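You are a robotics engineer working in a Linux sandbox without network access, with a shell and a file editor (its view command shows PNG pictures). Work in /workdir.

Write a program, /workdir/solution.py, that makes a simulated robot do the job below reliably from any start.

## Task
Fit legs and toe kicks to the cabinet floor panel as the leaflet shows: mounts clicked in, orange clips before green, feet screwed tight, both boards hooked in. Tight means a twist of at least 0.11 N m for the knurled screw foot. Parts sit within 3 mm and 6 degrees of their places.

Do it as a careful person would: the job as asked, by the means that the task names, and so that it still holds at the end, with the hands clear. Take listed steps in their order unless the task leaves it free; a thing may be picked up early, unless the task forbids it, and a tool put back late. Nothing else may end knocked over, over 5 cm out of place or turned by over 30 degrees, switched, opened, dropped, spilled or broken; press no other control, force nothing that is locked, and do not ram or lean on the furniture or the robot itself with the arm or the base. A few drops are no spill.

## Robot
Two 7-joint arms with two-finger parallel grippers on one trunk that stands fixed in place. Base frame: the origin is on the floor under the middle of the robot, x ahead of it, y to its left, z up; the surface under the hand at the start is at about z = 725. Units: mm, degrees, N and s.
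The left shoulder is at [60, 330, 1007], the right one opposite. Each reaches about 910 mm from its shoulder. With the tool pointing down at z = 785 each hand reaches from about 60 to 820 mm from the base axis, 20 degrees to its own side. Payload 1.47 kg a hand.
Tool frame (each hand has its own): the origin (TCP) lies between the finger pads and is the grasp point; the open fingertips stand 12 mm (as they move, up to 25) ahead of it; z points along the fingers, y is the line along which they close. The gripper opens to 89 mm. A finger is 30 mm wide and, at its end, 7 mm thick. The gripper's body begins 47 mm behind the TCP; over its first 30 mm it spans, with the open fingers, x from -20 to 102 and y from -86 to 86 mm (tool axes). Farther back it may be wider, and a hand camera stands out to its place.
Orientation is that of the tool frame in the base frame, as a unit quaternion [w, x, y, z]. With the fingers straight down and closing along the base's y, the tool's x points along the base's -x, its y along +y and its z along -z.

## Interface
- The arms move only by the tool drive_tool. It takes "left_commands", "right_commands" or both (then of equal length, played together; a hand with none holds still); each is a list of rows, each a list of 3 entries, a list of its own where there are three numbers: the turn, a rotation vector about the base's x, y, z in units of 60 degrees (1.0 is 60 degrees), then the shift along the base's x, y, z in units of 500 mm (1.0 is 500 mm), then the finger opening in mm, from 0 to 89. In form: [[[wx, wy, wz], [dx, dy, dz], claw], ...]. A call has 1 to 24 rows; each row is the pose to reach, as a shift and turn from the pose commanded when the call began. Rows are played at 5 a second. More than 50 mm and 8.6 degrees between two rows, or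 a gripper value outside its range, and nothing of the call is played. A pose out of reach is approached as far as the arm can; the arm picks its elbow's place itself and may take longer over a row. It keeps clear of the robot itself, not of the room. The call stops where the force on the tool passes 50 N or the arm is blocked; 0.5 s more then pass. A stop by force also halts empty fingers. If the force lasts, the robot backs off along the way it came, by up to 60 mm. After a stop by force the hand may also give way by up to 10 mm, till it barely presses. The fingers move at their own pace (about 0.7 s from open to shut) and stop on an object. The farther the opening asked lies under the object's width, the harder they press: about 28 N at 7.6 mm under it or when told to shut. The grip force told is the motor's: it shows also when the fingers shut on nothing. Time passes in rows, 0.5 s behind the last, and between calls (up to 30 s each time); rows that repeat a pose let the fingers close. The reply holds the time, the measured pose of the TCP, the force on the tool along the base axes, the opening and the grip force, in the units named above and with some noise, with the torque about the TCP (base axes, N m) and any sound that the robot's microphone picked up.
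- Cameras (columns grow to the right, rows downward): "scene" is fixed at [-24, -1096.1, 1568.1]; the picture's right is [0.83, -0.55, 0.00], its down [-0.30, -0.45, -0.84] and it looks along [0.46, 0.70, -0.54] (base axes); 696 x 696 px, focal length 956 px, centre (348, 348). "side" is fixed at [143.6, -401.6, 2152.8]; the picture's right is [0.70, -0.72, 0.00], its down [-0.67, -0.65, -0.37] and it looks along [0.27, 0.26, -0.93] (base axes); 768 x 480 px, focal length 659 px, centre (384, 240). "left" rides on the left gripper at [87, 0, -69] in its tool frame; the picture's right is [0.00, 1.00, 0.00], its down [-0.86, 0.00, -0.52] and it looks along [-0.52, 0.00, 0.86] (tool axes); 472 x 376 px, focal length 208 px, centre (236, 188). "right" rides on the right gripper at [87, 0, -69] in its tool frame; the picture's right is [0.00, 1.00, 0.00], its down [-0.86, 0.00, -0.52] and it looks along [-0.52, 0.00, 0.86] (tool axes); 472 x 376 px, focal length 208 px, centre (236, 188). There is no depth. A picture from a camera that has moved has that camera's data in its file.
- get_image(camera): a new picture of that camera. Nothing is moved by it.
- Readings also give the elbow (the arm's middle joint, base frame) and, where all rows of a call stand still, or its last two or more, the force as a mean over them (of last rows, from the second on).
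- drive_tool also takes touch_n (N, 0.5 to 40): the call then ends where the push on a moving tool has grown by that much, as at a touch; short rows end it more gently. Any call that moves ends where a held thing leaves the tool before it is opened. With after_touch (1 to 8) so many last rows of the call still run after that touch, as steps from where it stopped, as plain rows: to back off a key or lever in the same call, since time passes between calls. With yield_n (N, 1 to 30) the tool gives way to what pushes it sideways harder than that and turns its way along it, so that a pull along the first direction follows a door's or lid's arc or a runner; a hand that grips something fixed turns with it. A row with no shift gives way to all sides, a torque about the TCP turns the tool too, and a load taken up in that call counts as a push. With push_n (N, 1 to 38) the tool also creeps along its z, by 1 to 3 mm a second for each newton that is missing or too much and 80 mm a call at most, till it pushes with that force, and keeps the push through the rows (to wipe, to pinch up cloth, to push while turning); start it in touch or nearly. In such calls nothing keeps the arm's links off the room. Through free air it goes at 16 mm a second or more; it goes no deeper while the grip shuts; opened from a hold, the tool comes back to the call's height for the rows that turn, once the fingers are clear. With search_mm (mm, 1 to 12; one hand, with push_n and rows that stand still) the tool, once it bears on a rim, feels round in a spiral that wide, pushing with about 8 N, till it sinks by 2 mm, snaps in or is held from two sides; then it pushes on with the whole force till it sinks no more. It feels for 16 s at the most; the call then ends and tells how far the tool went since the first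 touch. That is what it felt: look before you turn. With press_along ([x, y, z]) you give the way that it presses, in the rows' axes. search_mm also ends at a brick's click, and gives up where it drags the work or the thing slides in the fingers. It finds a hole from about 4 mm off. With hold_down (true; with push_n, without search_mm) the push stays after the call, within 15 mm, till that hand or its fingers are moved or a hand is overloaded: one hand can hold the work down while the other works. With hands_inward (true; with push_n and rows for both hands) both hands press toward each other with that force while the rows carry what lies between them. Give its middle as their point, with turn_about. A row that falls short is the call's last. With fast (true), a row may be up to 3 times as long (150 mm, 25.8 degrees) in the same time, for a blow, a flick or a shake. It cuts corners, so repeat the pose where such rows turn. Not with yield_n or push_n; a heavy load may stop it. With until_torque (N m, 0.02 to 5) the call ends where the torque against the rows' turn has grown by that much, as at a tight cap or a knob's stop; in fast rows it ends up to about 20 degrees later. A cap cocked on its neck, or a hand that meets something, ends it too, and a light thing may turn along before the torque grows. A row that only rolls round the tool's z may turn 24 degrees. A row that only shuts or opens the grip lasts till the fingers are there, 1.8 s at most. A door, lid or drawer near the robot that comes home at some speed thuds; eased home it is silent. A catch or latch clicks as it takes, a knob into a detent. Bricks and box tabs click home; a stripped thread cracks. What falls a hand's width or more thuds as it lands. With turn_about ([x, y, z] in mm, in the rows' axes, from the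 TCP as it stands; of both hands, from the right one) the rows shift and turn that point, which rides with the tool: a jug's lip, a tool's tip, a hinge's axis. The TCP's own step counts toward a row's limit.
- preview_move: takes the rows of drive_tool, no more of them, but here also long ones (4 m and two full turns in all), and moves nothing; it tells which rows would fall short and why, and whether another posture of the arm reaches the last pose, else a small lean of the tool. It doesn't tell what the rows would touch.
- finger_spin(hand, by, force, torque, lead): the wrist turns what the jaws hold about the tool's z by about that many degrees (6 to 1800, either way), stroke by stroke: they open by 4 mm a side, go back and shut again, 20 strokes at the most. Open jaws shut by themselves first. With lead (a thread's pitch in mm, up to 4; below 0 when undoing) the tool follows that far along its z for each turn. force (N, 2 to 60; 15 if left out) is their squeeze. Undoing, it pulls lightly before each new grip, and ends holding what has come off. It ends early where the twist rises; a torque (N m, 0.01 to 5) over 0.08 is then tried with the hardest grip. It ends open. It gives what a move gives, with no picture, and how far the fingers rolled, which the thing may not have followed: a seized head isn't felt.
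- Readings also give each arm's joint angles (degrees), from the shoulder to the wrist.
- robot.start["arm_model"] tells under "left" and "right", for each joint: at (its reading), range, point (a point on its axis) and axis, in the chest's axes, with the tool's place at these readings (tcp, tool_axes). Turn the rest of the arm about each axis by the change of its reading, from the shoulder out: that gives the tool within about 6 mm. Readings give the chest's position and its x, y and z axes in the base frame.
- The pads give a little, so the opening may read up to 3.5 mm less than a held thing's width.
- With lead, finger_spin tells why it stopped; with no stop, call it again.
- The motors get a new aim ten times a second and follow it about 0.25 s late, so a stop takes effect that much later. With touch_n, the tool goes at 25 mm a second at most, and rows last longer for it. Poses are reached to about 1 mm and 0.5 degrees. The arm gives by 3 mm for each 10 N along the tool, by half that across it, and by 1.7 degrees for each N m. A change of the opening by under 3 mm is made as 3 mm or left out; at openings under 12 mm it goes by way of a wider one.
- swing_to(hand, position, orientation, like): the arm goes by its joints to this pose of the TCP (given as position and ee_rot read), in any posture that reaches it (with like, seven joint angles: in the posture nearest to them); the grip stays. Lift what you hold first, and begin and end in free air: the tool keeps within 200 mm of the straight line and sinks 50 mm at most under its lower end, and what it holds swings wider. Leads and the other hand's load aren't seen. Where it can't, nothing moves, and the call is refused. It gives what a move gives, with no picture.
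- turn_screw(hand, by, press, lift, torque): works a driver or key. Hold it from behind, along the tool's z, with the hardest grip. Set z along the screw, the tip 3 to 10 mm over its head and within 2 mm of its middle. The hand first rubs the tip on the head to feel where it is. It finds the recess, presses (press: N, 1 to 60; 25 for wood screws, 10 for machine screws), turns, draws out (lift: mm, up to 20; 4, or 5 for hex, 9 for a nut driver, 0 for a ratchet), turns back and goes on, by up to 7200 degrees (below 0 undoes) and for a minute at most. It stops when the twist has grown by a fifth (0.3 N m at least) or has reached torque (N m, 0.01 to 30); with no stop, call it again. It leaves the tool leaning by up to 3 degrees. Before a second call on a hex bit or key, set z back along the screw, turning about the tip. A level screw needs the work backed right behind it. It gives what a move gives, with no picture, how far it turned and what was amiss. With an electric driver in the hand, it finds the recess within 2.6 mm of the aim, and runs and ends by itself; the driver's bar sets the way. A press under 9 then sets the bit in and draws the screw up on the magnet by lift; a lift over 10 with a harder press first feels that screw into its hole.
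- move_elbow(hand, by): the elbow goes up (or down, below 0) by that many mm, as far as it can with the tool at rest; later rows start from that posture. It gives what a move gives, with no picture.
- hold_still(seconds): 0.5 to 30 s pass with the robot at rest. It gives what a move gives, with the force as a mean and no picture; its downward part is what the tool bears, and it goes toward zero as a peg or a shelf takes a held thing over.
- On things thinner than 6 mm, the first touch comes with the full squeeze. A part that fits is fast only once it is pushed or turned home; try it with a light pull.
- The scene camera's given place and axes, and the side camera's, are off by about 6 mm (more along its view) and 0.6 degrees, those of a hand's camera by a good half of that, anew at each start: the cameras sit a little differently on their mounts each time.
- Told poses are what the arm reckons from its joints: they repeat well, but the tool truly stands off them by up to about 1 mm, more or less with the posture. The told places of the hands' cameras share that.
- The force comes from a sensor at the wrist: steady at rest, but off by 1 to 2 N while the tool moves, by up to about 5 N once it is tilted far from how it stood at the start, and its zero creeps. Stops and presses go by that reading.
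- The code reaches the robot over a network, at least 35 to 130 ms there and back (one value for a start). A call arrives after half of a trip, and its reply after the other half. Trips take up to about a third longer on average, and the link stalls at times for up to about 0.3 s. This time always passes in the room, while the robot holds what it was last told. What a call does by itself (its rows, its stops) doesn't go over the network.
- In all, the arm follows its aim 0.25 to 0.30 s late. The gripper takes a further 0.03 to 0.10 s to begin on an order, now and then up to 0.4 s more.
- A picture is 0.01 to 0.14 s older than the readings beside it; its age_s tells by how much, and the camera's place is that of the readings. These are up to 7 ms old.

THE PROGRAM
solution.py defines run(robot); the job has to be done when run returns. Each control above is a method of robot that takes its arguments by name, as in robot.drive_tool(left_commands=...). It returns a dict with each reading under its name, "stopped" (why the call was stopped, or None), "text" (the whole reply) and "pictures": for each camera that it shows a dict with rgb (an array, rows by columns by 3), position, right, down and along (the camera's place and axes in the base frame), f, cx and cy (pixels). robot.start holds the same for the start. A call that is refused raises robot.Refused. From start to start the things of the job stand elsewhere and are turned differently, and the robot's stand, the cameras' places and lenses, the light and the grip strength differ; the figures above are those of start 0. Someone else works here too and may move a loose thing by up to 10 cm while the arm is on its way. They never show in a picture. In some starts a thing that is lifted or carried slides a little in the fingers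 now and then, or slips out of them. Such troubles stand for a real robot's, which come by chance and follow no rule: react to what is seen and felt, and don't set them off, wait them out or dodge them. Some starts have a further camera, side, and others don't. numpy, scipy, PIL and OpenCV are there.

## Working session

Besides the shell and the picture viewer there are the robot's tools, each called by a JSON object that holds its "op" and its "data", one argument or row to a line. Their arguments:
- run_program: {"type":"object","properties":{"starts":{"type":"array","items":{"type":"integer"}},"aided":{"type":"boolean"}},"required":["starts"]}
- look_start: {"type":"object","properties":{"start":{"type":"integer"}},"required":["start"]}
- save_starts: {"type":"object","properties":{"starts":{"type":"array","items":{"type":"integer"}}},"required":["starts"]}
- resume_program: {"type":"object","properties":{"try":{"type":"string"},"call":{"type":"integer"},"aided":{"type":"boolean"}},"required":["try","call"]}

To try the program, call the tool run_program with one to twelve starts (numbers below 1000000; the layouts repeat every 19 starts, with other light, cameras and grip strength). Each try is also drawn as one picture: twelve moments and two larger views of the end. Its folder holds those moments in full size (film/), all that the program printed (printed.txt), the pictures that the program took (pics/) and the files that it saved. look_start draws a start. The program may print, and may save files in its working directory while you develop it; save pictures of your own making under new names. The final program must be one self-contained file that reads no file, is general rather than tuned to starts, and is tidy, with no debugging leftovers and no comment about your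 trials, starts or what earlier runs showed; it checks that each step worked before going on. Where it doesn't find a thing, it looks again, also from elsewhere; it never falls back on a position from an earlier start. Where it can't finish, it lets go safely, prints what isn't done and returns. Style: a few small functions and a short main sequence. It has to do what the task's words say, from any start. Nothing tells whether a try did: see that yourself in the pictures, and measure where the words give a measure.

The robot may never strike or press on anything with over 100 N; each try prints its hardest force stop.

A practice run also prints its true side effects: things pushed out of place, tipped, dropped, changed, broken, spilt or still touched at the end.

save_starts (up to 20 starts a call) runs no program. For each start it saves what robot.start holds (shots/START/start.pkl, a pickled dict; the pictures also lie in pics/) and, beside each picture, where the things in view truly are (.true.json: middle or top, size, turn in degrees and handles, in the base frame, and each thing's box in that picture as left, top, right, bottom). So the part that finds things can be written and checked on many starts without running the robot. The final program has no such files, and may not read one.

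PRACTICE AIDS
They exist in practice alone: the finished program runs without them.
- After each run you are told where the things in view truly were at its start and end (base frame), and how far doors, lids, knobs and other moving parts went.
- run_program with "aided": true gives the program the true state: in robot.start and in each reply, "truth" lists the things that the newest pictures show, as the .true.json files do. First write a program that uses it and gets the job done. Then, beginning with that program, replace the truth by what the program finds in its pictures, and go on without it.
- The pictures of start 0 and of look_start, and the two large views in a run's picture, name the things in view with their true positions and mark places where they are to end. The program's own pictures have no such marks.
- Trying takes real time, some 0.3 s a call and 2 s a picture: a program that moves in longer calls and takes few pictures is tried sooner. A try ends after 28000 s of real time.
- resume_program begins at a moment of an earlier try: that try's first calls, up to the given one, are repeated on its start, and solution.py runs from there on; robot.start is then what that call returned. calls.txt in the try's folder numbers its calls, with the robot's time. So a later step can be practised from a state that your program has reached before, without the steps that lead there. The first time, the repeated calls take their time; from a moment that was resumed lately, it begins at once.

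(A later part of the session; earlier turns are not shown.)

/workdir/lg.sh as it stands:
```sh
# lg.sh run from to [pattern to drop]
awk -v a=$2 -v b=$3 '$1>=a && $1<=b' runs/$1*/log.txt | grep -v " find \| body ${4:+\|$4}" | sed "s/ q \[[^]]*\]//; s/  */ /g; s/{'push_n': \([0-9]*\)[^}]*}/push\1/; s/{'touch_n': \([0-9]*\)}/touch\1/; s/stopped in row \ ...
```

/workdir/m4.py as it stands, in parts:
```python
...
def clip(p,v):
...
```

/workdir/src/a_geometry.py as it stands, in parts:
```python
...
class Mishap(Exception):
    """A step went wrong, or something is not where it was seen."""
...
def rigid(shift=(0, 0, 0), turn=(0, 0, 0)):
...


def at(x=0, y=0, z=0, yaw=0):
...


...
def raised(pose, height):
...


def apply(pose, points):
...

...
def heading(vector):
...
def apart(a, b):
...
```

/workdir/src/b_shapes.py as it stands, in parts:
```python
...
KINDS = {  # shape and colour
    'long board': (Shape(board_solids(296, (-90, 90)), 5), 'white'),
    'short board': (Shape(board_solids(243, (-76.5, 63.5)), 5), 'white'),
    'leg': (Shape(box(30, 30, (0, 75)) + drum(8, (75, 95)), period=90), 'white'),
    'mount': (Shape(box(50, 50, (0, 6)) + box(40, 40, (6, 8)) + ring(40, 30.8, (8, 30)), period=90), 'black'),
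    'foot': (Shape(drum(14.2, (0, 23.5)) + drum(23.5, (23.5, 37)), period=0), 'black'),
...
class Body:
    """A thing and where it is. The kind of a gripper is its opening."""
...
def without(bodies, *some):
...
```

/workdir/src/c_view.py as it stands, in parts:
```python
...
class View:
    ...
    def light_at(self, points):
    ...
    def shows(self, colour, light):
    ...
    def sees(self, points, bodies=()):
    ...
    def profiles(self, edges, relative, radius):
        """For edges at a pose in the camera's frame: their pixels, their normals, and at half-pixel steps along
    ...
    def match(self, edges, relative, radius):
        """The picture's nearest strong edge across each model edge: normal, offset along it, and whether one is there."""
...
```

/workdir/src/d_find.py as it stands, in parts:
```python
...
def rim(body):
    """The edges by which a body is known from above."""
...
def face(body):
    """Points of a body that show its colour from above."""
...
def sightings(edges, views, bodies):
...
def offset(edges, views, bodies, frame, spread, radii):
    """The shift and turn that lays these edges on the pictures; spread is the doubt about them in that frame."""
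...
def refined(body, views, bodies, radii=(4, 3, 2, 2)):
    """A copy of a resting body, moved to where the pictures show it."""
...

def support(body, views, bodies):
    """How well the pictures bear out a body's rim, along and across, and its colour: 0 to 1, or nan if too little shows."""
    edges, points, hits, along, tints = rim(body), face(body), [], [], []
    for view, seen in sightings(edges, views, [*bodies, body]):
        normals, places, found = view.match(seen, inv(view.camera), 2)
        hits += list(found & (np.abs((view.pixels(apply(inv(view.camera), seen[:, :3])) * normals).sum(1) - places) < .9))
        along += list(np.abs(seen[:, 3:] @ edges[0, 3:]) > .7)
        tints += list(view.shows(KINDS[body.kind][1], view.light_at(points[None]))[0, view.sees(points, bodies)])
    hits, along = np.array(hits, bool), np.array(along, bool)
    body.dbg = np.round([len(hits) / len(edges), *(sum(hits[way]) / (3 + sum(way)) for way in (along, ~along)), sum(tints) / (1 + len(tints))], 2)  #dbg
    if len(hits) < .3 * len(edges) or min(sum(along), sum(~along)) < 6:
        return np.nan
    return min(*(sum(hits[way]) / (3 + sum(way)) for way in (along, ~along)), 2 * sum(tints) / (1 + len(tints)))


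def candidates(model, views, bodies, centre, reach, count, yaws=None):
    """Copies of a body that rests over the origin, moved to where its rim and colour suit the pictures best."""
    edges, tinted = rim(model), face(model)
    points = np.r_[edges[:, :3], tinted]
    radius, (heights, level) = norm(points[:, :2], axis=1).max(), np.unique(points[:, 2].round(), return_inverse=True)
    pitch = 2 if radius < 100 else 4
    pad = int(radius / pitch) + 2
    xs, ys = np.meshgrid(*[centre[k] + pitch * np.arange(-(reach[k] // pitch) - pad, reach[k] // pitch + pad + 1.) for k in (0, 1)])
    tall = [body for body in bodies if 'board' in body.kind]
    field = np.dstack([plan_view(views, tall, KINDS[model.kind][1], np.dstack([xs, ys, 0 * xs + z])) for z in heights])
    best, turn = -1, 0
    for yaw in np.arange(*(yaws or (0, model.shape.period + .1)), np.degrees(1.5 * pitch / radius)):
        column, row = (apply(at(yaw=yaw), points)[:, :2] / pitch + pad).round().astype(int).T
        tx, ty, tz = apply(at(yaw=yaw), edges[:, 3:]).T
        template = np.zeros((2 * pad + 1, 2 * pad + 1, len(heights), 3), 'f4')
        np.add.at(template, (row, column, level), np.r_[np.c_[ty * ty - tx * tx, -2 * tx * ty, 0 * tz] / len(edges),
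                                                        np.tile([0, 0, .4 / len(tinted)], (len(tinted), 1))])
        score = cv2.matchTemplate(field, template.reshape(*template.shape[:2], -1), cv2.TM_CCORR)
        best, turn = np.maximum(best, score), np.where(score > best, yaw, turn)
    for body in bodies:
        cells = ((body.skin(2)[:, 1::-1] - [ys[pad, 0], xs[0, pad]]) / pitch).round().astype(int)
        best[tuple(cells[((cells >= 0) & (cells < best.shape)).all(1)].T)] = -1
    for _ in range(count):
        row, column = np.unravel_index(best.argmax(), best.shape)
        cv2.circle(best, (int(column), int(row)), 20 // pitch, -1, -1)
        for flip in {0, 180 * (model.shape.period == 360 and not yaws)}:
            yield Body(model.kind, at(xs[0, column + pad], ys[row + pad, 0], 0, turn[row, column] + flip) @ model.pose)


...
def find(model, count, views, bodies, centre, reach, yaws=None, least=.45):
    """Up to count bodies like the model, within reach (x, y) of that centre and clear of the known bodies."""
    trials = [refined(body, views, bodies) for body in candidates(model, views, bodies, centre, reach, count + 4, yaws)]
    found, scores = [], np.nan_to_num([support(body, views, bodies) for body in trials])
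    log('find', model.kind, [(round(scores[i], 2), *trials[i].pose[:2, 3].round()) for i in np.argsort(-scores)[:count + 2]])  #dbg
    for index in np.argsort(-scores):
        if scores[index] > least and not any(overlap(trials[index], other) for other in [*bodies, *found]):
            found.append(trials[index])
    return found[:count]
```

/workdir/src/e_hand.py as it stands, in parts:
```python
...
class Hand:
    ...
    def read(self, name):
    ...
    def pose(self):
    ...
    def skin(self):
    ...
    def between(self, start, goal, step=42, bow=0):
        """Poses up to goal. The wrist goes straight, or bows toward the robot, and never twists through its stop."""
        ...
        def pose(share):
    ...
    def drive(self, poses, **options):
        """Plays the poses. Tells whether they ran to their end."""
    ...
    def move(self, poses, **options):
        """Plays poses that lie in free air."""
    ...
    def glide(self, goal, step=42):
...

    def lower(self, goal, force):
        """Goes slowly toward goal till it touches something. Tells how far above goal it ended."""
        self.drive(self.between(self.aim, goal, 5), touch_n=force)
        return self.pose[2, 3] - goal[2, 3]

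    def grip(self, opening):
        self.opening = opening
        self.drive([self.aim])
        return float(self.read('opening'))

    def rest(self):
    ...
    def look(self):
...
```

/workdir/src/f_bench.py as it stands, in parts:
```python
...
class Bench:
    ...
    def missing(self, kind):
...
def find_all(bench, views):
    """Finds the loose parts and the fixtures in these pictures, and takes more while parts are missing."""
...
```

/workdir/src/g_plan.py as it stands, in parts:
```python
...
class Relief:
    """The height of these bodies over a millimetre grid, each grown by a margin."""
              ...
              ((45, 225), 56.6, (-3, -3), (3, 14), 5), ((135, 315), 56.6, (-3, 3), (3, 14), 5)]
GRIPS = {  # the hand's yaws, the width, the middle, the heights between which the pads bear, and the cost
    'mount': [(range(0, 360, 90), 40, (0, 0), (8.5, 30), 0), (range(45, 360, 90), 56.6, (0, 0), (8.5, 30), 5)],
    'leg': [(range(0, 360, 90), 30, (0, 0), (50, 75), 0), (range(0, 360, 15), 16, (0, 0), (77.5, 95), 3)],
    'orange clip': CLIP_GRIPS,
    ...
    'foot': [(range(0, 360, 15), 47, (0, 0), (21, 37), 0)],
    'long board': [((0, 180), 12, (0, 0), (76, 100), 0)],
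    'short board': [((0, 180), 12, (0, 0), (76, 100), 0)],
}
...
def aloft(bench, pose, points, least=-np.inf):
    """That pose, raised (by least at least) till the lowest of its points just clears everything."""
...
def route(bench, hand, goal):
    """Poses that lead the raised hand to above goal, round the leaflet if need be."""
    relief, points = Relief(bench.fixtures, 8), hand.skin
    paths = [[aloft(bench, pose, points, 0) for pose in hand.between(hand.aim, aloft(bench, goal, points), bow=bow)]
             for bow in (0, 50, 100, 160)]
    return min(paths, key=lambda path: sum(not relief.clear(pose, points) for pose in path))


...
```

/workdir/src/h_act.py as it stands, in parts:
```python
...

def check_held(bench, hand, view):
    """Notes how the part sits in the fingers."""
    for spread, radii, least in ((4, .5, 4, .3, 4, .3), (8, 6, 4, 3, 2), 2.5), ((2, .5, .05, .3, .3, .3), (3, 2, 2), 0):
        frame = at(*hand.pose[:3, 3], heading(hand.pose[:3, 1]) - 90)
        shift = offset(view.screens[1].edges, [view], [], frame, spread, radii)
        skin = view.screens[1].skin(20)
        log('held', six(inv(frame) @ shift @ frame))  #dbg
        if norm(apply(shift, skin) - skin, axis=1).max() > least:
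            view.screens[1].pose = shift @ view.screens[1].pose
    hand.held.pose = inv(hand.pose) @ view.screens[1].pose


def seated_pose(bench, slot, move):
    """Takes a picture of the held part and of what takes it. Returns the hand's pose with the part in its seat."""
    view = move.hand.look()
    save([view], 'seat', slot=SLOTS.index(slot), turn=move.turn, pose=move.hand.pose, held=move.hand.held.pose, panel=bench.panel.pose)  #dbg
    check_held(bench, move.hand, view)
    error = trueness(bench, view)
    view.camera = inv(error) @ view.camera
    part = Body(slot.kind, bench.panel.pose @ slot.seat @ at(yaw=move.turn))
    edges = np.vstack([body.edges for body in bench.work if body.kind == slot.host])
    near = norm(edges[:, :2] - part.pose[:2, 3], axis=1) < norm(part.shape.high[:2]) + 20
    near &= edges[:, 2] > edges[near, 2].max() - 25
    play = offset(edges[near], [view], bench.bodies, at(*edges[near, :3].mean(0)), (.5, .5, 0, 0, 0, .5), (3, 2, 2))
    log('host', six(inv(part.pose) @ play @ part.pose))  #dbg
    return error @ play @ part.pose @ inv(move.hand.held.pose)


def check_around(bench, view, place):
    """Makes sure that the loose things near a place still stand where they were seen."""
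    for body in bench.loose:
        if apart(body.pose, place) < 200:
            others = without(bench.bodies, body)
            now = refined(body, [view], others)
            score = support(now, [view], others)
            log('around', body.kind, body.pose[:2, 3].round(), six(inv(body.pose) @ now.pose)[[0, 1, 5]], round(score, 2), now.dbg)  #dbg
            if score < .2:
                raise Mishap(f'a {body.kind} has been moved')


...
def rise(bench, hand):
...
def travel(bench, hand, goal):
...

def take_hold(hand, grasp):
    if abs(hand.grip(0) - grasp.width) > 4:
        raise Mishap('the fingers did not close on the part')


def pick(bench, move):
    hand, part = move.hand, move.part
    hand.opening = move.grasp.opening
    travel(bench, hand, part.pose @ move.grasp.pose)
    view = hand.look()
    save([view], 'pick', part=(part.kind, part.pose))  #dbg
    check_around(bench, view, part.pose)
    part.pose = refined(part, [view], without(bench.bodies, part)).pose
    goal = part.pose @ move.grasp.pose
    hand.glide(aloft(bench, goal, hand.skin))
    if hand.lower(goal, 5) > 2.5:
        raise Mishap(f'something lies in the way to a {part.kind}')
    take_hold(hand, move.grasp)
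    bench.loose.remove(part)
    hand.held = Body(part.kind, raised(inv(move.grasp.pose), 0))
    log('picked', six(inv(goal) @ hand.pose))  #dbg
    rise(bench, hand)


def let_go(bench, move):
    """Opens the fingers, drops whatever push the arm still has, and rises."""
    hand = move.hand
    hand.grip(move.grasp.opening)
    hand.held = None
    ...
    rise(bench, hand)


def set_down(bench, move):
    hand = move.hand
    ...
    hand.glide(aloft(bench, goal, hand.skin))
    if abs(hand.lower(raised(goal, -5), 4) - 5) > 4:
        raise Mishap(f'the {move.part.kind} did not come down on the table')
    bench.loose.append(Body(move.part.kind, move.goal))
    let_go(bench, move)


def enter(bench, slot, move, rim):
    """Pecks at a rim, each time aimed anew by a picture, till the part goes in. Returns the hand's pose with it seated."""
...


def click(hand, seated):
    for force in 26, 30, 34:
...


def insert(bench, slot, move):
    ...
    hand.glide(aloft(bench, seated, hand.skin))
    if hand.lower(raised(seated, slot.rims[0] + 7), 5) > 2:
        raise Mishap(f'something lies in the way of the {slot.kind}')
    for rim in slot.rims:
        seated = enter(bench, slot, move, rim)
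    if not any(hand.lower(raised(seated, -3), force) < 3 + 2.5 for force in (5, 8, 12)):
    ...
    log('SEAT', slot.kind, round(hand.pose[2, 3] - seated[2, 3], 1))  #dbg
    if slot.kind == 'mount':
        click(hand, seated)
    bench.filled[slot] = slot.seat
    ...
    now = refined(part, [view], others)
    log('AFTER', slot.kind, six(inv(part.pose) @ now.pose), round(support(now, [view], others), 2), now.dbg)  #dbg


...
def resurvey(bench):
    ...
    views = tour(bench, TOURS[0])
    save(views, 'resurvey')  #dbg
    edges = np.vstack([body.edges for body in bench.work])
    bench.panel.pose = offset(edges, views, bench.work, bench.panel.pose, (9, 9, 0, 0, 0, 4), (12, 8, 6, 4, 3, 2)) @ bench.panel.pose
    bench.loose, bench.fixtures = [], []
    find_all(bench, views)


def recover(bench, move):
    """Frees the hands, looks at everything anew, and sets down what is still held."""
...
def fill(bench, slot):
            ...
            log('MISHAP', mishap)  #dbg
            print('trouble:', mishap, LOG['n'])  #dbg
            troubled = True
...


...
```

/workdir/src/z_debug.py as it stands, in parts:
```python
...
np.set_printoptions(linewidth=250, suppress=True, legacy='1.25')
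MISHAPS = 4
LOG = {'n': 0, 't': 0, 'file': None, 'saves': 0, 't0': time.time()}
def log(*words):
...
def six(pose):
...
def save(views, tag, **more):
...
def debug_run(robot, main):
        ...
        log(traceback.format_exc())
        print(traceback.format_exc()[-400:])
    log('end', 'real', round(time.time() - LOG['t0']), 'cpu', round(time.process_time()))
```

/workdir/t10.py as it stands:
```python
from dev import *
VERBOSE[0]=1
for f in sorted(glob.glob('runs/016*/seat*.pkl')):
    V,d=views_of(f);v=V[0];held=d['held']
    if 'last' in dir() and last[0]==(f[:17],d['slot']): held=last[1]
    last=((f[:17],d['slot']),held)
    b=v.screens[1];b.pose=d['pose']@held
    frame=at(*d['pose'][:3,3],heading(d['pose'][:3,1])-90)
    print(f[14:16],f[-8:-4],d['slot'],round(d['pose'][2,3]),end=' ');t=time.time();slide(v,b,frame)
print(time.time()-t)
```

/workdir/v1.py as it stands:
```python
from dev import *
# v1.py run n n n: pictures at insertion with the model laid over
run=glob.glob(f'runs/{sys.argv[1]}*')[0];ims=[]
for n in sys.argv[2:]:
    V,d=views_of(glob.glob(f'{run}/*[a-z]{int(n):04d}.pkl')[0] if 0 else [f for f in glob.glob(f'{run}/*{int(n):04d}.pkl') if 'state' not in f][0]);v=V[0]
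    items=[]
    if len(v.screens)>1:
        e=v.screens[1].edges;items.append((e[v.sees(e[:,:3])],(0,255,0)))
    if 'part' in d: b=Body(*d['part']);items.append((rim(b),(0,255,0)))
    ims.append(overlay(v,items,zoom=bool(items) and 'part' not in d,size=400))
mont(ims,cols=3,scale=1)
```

```bash
cd /workdir && ./lg.sh 016_start64 315 328 around; ./lg.sh 016_start64 372 377 around; python3 v1.py 016_start64 318 325; ls runs/016_start64/pics | tail -5
```

```text
 315 481.8 MOVE 3 mount [613. 218. 725. 60.8 0.] left 10 40 90 2.8
 316 485.0 . l 8 [610.9 220.3 876.8] F [0.3 0.5 0.] T [-0.1 0.06 -0.03] o 50.2 
 319 487.8 . l 1 [611.3 218.7 876.8] F [0.5 0.4 0.1] T [-0.09 0.1 -0.04] o 50.2 
 320 493.2 . l 24 touch5 [611.9 218.6 759.3] F [0.2 0.2 0.4] T [-0.05 0.07 -0.01] o 50.2 
 321 494.7 . l 1 [611.9 218.8 759.7] F [0.3 0.4 0.9] T [-0.08 0.11 -0.02] o 39.9 
 321 494.7 picked [-0.01 -0.06 0.03 -0.25 -0.09 0.07]
 322 496.7 . l 7 [611.3 218.9 886.6] F [0.7 0.4 -0.4] T [-0.08 0.11 -0.03] o 39.9 
 323 499.4 . l 9 [496.5 -127.6 886.4] F [0.2 0. -0.5] T [-0.03 0.04 -0.02] o 39.9 
 325 500.4 held [-4.35 0.17 4.83 0.01 3.39 0.07]
 325 500.4 held [-0.02 0.03 0. 0.04 0.02 0.08]
 325 500.4 panel [0.89 -0.63 -0.75 -0.16 0.16 -0.02]
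 325 500.4 host [-0.08 -0.04 0. 0. 0. -0.05]
 326 501.4 . l 1 [493.3 -127.3 882.9] F [0.5 0.1 -0.5] T [-0.04 0.1 -0.01] o 39.9 
 327 506.2 . l 21 touch5 [492.9 -127.7 788.6] F [-0.1 0.4 0.8] T [-0.11 0.09 -0.02] o 39.9 STOP21: touch
 327 506.2 MISHAP something lies in the way of the mount
 372 576.8 . r 0 swing [450.2 -461.2 1000.] F [-0.5 0.6 0.3] T [-0.06 -0.04 0.] o 78.7 
 373 579.2 . l 8 [606.4 221.2 881.8] F [0.3 0.3 -0.6] T [-0.07 0.07 -0.03] o 39.9 
 375 580.3 held [3.12 0.78 -4.18 0.08 1.82 -0.05]
 375 580.3 held [-0. 0.09 -0. 0.06 -0. 0.01]
 376 581.4 . l 1 [608.3 220.3 886.3] F [0.4 0.1 -0.3] T [-0.05 0.08 -0.02] o 39.9 
 377 587.1 . l 27 touch4 [609.1 220.2 771.2] F [0.8 0.2 0.6] T [-0.12 0.08 -0.01] o 39.9 STOP24: touch
 377 587.1 MISHAP the mount did not come down on the table
459_right.png
462_right.json
462_right.png
467_left.json
467_left.png
```

View /tmp/a.jpg

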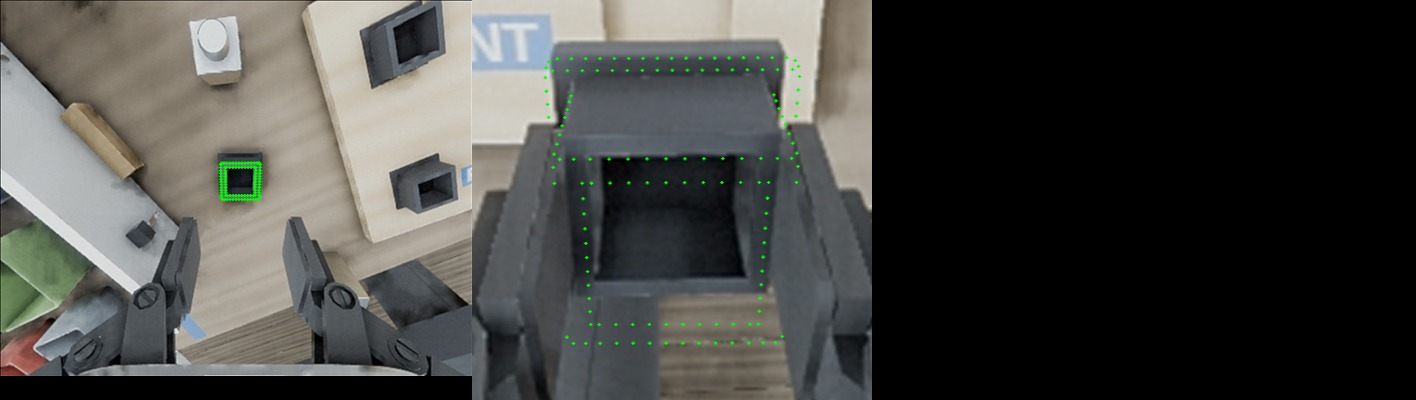

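```bash
cd /workdir && rm src/d_slide.py && python3 - <<'E'
p='src/d_find.py';s=open(p).read()
old=s[s.index("def support("):s.index("def candidates(")]
new='''def evidence(body, views, bodies):
    """How well the pictures bear out a body's rim, along and across, and its colour: 0 to 1, or nan if too little shows."""
    edges, points, hits, along, tints = rim(body), face(body), [], [], []
    for view, seen in sightings(edges, views, [*bodies, body]):
        normals, places, found = view.match(seen, inv(view.camera), 2)
        hits += list(found & (np.abs((view.pixels(apply(inv(view.camera), seen[:, :3])) * normals).sum(1) - places) < .9))
        along += list(np.abs(seen[:, 3:] @ edges[0, 3:]) > .7)
        tints += list(view.shows(KINDS[body.kind][1], view.light_at(points[None]))[0, view.sees(points, bodies)])
    hits, along = np.array(hits, bool), np.array(along, bool)
    if len(hits) < .3 * len(edges) or min(sum(along), sum(~along)) < 6:
        return np.full(3, np.nan)
    return np.array([*(sum(hits[way]) / (3 + sum(way)) for way in (along, ~along)), 2 * sum(tints) / (1 + len(tints))])


def slide(view, body, frame):
    """How far a held body has slid along z and x of that frame and turned about its y, if it clearly has."""
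    def moved(x, z, turn):
        return frame @ rigid((x, 0, z), (0, turn, 0)) @ inv(frame)
    trials, scores = np.mgrid[-6:6.1:.5, -2:2, -20:20.1].reshape(3, -1).T, []
    for depth in range(0, 33, 4):
        edges = Body(body.kind, moved(0, -depth, 0) @ body.pose).edges
        edges, camera = edges[view.sees(Body(body.kind, body.pose).edges[:, :3])], inv(view.camera)
        pixels, normals, peaks, _ = view.profiles(edges, camera, 30)
        peaks = cv2.GaussianBlur(np.minimum(peaks / 12, 1).astype('f4'), (7, 1), 1.5)
        slopes = [((view.pixels(apply(camera @ moved(*axis), edges[:, :3])) - pixels) * normals).sum(1) for axis in np.eye(3)]
        scores.append(peaks[np.arange(len(edges)), np.clip(60.5 + 2 * trials @ slopes, 0, 120).astype(int)].mean(1))
    trials = np.vstack([trials - [0, depth, 0] for depth in range(0, 33, 4)])
    scores = np.concatenate(scores) / (1 + (trials[:, 0] / 14) ** 2 + (trials[:, 2] / 35) ** 2)
    near = norm(trials, axis=1) < 2.3
    log('slide', body.kind, trials[scores.argmax()], round(3.7 * scores.max(), 2), trials[np.argmax(scores * near)], round(3.7 * scores[near].max(), 2), '!!' * int(scores.max() > 1.15 * scores[near].max()))  #dbg
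    return moved(*trials[np.argmax(scores)]) if scores.max() > 1.15 * scores[near].max() else np.eye(4)


'''
s=s.replace(old,new).replace("[support(body, views, bodies) for body in trials]","[evidence(body, views, bodies).min() for body in trials]")
open(p,'w').write(s)
p='src/g_plan.py';s=open(p).read()
s=s.replace("""    'leg': [(range(0, 360, 90), 30, (0, 0), (50, 75), 0), (range""","""    'leg': [(range(0, 360, 90), 30, (0, 0), (34, 60), 0), (range(0, 360, 90), 30, (0, 0), (50, 75), .7),
            (range""")
s=s.replace("""    'long board': [((0, 180), 12, (0, 0), (76, 100), 0)],
    'short board': [((0, 180), 12, (0, 0), (76, 100), 0)],""","""    'long board': BOARD_GRIPS,
    'short board': BOARD_GRIPS,""")
s=s.replace("GRIPS = {  #","BOARD_GRIPS = [((0, 180), 12, (0, 0), (62, 100), 0), ((0, 180), 12, (0, 0), (76, 100), .7)]\nGRIPS = {  #")
s=s.replace("""    relief, points = Relief(bench.fixtures, 8), hand.skin
    paths = [[aloft(bench, pose, points, 0) for pose in hand.between(hand.aim, aloft(bench, goal, points), bow=bow)]""","""    relief, points, step = Relief(bench.fixtures, 8), hand.skin, 22 if hand.held else 42
    paths = [[aloft(bench, pose, points, 0) for pose in hand.between(hand.aim, aloft(bench, goal, points), step, bow)]""")
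open(p,'w').write(s)
p='src/e_hand.py';s=open(p).read()
s=s.replace("def lower(self, goal, force):","def lower(self, goal, force, step=5):").replace("self.between(self.aim, goal, 5), touch_n","self.between(self.aim, goal, step), touch_n")
open(p,'w').write(s)

p='src/h_act.py';s=open(p).read()
def swap(a,b,new):
    global s
    s=s[:s.index(a)]+new+s[s.index(b):]
swap("def check_held(","def seated_pose(",'''def check_held(hand, view):
    """Notes how the part sits in the fingers."""
    part, frame = view.screens[1], at(*hand.pose[:3, 3], heading(hand.pose[:3, 1]) - 90)
    part.pose = slide(view, part, frame) @ part.pose
    shift = offset(part.edges, [view], [], frame, (2, .7, .05, .2, .3, .3), (3, 2, 2))
    log('held', six(inv(frame) @ shift @ frame))  #dbg
    part.pose = shift @ part.pose
    hand.held.pose = inv(hand.pose) @ part.pose


''')
s=s.replace("check_held(bench, move.hand, view)","check_held(move.hand, view)").replace("check_held(bench, hand, view)","check_held(hand, view)")
s=s.replace('''            score = support(now, [view], others)
            log('around', body.kind, body.pose[:2, 3].round(), six(inv(body.pose) @ now.pose)[[0, 1, 5]], round(score, 2), now.dbg)  #dbg
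            if score < .2:''','''            score = evidence(now, [view], others)
            log('around', body.kind, body.pose[:2, 3].round(), six(inv(body.pose) @ now.pose)[[0, 1, 5]], score.round(2), '*' * (apart(body.pose, place) < 3))  #dbg
            if score[:2].mean() < .3:''')
swap("def pick(","def let_go(",'''def pick(bench, move):
    hand, part = move.hand, move.part
    hand.opening = move.grasp.opening
    travel(bench, hand, part.pose @ move.grasp.pose)
    for height in np.ptp(part.skin(50)[:, 2]) + 10, 0:
        view = hand.look()
        save([view], 'pick', part=(part.kind, part.pose))  #dbg
        check_around(bench, view, part.pose)
        part.pose = refined(part, [view], without(bench.bodies, part)).pose
        goal = part.pose @ move.grasp.pose
        hand.glide(raised(goal, hand.aim[2, 3] - goal[2, 3]))
        if hand.lower(raised(goal, min(height, hand.aim[2, 3] - goal[2, 3])), 5) > 2.5:
            raise Mishap(f'something lies in the way to a {part.kind}')
    take_hold(hand, move.grasp)
    bench.loose.remove(part)
    hand.held = Body(part.kind, inv(move.grasp.pose))
    log('picked', six(inv(goal) @ hand.pose))  #dbg
    rise(bench, hand)


''')
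s=s.replace('''    if abs(hand.lower(raised(goal, -5), 4) - 5) > 4:
        raise Mishap(f'the {move.part.kind} did not come down on the table')
''','''    if not 1 < hand.lower(raised(goal, -12), 4) < 35:
        raise Mishap(f'the {move.part.kind} did not come down on the table')
    log('SETDOWN', round(hand.pose[2, 3] - goal[2, 3], 1))  #dbg
''')
swap("def enter(","def click(",'''def sink(bench, slot, move):
    """Lowers the part into its seat. Where it meets a rim, it is lifted and aimed anew, a little wider each time."""
    hand = move.hand
    for attempt in range(16):
        beside = .3 * max(0, attempt - 1) ** .5 * np.array([np.cos(2.4 * attempt), np.sin(2.4 * attempt)])
        seated = at(*beside) @ seated_pose(bench, slot, move)
        hand.glide(raised(seated, max(hand.aim[2, 3] - seated[2, 3], slot.rims[0] + 4 if attempt == 0 else 0)), 5)
        height = hand.lower(raised(seated, -3), 6, 2.6) - 3
        log('PECK', slot.kind, attempt, 'IN' if height < 3.5 else 'out', round(height, 1), six(inv(seated) @ raised(hand.pose, -height))[[0, 1, 3, 4, 5]], hand.side, move.grasp.tilt)  #dbg
        check_grip(hand, move.grasp)
        if height < 3.5:
            return
        if height > slot.rims[0] - 4:
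            hand.held.pose = inv(hand.pose) @ raised(hand.pose @ hand.held.pose, slot.rims[0] - height)
        hand.glide(raised(hand.aim, 6), 5)
    raise Mishap(f'the {slot.kind} would not go in')


''')
s=s.replace("def click(hand, seated):","def click(hand):").replace("click(hand, seated)","click(hand)")
s=s[:s.index("    if hand.lower(raised(seated, slot.rims[0] + 7), 5) > 2:")]+'''    if hand.lower(raised(seated, slot.rims[0] + 7), 5) > 2:
        hand.glide(raised(hand.aim, 7))
    sink(bench, slot, move)
'''+s[s.index("    if slot.kind == 'mount':\n        click"):]
s=s.replace('''def take_hold(hand, grasp):
    if abs(hand.grip(0) - grasp.width) > 4:
        raise Mishap('the fingers did not close on the part')
''','''def check_grip(hand, grasp):
    if abs(hand.read('opening') - grasp.width) > 4:
        raise Mishap('the part is not in the fingers')


def take_hold(hand, grasp):
    hand.grip(0)
    check_grip(hand, grasp)
''')
s=s.replace("round(support(now, [view], others), 2), now.dbg)","evidence(now, [view], others).round(2))")
s=s.replace("    find_all(bench, views)\n","    find_all(bench, views)\n    save(views, 'resurveyall')  #dbg\n    assert not any(map(bench.missing, KINDS)), 'LOST ' + str([k for k in KINDS if bench.missing(k)])  #dbg\n").replace("    save(views, 'resurvey')  #dbg\n","")
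s=s.replace("print('trouble:', mishap, LOG['n'])","print('!', mishap, LOG['n'])")
open(p,'w').write(s)
p='src/e_hand.py';s=open(p).read()
s=s.replace("""        self.drive([self.aim])
        return float(self.read('opening'))
""","""        self.drive([self.aim])
""");open(p,'w').write(s)
p='src/z_debug.py';s=open(p).read()
s=s.replace("MISHAPS = 4","MISHAPS = 5").replace("print(traceback.format_exc()[-400:])","print(traceback.format_exc().splitlines()[-1])");open(p,'w').write(s)
E
python3 t10.py | sed 's/  */ /g' | awk 'NR%3==0 || /!!/'; python3 build.py; (python3 p1.py 0 & python3 p1.py 1; wait)
```

```text
57 0099 1 885 slide mount [ 1. -2. -1.] 0.85 [ 0. -1. -1.] 0.84 
57 0130 2 783 slide mount [-1. 1. 6.] 0.54 [ 1. 1. -1.] 0.5 
57 0135 2 777 slide mount [ 4. -2. -1.] 0.48 [2. 0. 0.] 0.41 !!
57 0145 2 774 slide mount [ 3. -1. -1.] 0.47 [ 1. 1. -1.] 0.45 
62 0073 0 884 slide mount [ 0.5 -1. -2. ] 0.83 [ 0.5 -1. -2. ] 0.83 
62 0104 1 784 slide mount [ 1.5 -1. 0. ] 0.54 [ 1.5 -1. 0. ] 0.54 
62 0233 2 783 slide mount [ 0.5 -1. -1. ] 0.74 [ 0.5 -1. -1. ] 0.74 
64 0074 0 884 slide mount [ 1.5 -2. -1. ] 0.9 [ 0.5 -1. -1. ] 0.89 
64 0105 1 782 slide mount [-2.5 1. 7. ] 0.66 [ 1.5 -1. -1. ] 0.62 
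64 0151 3 887 slide mount [-0.5 0. 0. ] 0.67 [-0.5 0. 0. ] 0.67 
64 0165 3 782 slide mount [ 1. -3. -2.] 0.65 [ 0.5 -2. -1. ] 0.63 
64 0180 3 782 slide mount [ 0.5 -2. -2. ] 0.64 [ 0.5 -2. -1. ] 0.6 
64 0195 3 776 slide mount [ 1. -2. -2.] 0.62 [ 0. -1. -1.] 0.6 
64 0210 3 775 slide mount [ 1. -2. -2.] 0.63 [ 0. -1. -1.] 0.62 
64 0325 3 886 slide mount [ 2.5 -12. 3. ] 0.82 [-0.5 -1. -1. ] 0.54 !!
1243 lines
0  L0 R0 L0 L20 | L0 L20 L10 L0 | R0 R20(6) R0 R20(7) | R10 R0 R0 R0 | L0 R0 19
1  L10 R0 L-10 L0X> L30(9) | L10 R10 R20 L30(6) | R0 R0 R0 R-10w | R0 R0 R0 R10 | L0 R0 20
4  R0 R0 L0 L10 | R0 R20 L10 R20 | R0 R20w(6) R20 R20w | R0 R0 R0 R0 | L-10 R0(5)> R0 21
6  R0 R0 L0 L10 | R0 L30(7) L20 L50(6)> R0 | R20 R20 R20 R0 | R0 R0 R0 R0 | L-10 R0 21
8  L0 R10 L0 L10 | L10 R20 L10 L10 | R0 R0 R0 R20w | L0 R0 R0 R60(6)> R0 | L0 R0 18
10  R0 R10 L0 R20 | R0 R20 L0 L20 | R0 R0 R20 R50w(9)> R0 | R0 R0 R0 R10 | L-10 R0 19
12  L0 L20 L0 L30(9) | L0 L20 L20 L20s(8)> L0 | R-10 R20w(8) R0 R10 | L10 R0 R0 R0 | L0 R0 21
2  L20 R10 L0 L20 | L20 L30(6)> R10 L40s(9)> L0 L50s(10)> R10 | R0 R20 R20w(6) R30(7) | L20 R10 R0 R0 | L0 R0 22
3  R0 R20 L0 L0X> L20 | R0 R20 L10 L40(7) | R0 R20 R0 R0 | R0 R0 R0 R20 | R10 R0 18
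5  L0 R0 L0 L0 | L0 L20 L0 L20 | R0 R10w(5) R0 R0w | L0 R0 R0 R0 | L0 R0 18
7  L0 R0 L0 L10 | L0 L20 L0 L30(5) | R0 R30w(10) R20 R10 | R10 R0 R0 R0 | L0 R0 21
9  R10 R0 L0 R40(7)> R0 | R10 R30(6) L0 L20 | R0 R20 R20 R20(5) | R10 R0 R0 R60(10)> R0 | L0 R20 19
11  L0 R0 L0 L0 | L0 L20 L20 L30(7) | R20w(6) R10(6)X> R60s(17)> R0 R20 R0 | R10 R0 R0 R0 | L0 R10 19
13  L10 R10 L0 L10 | L10 L30 L0 L60(6)> L0 | R0 R-10w(5) R20 R0 | L10 R10 R0 R0 | L0 R0 18
```

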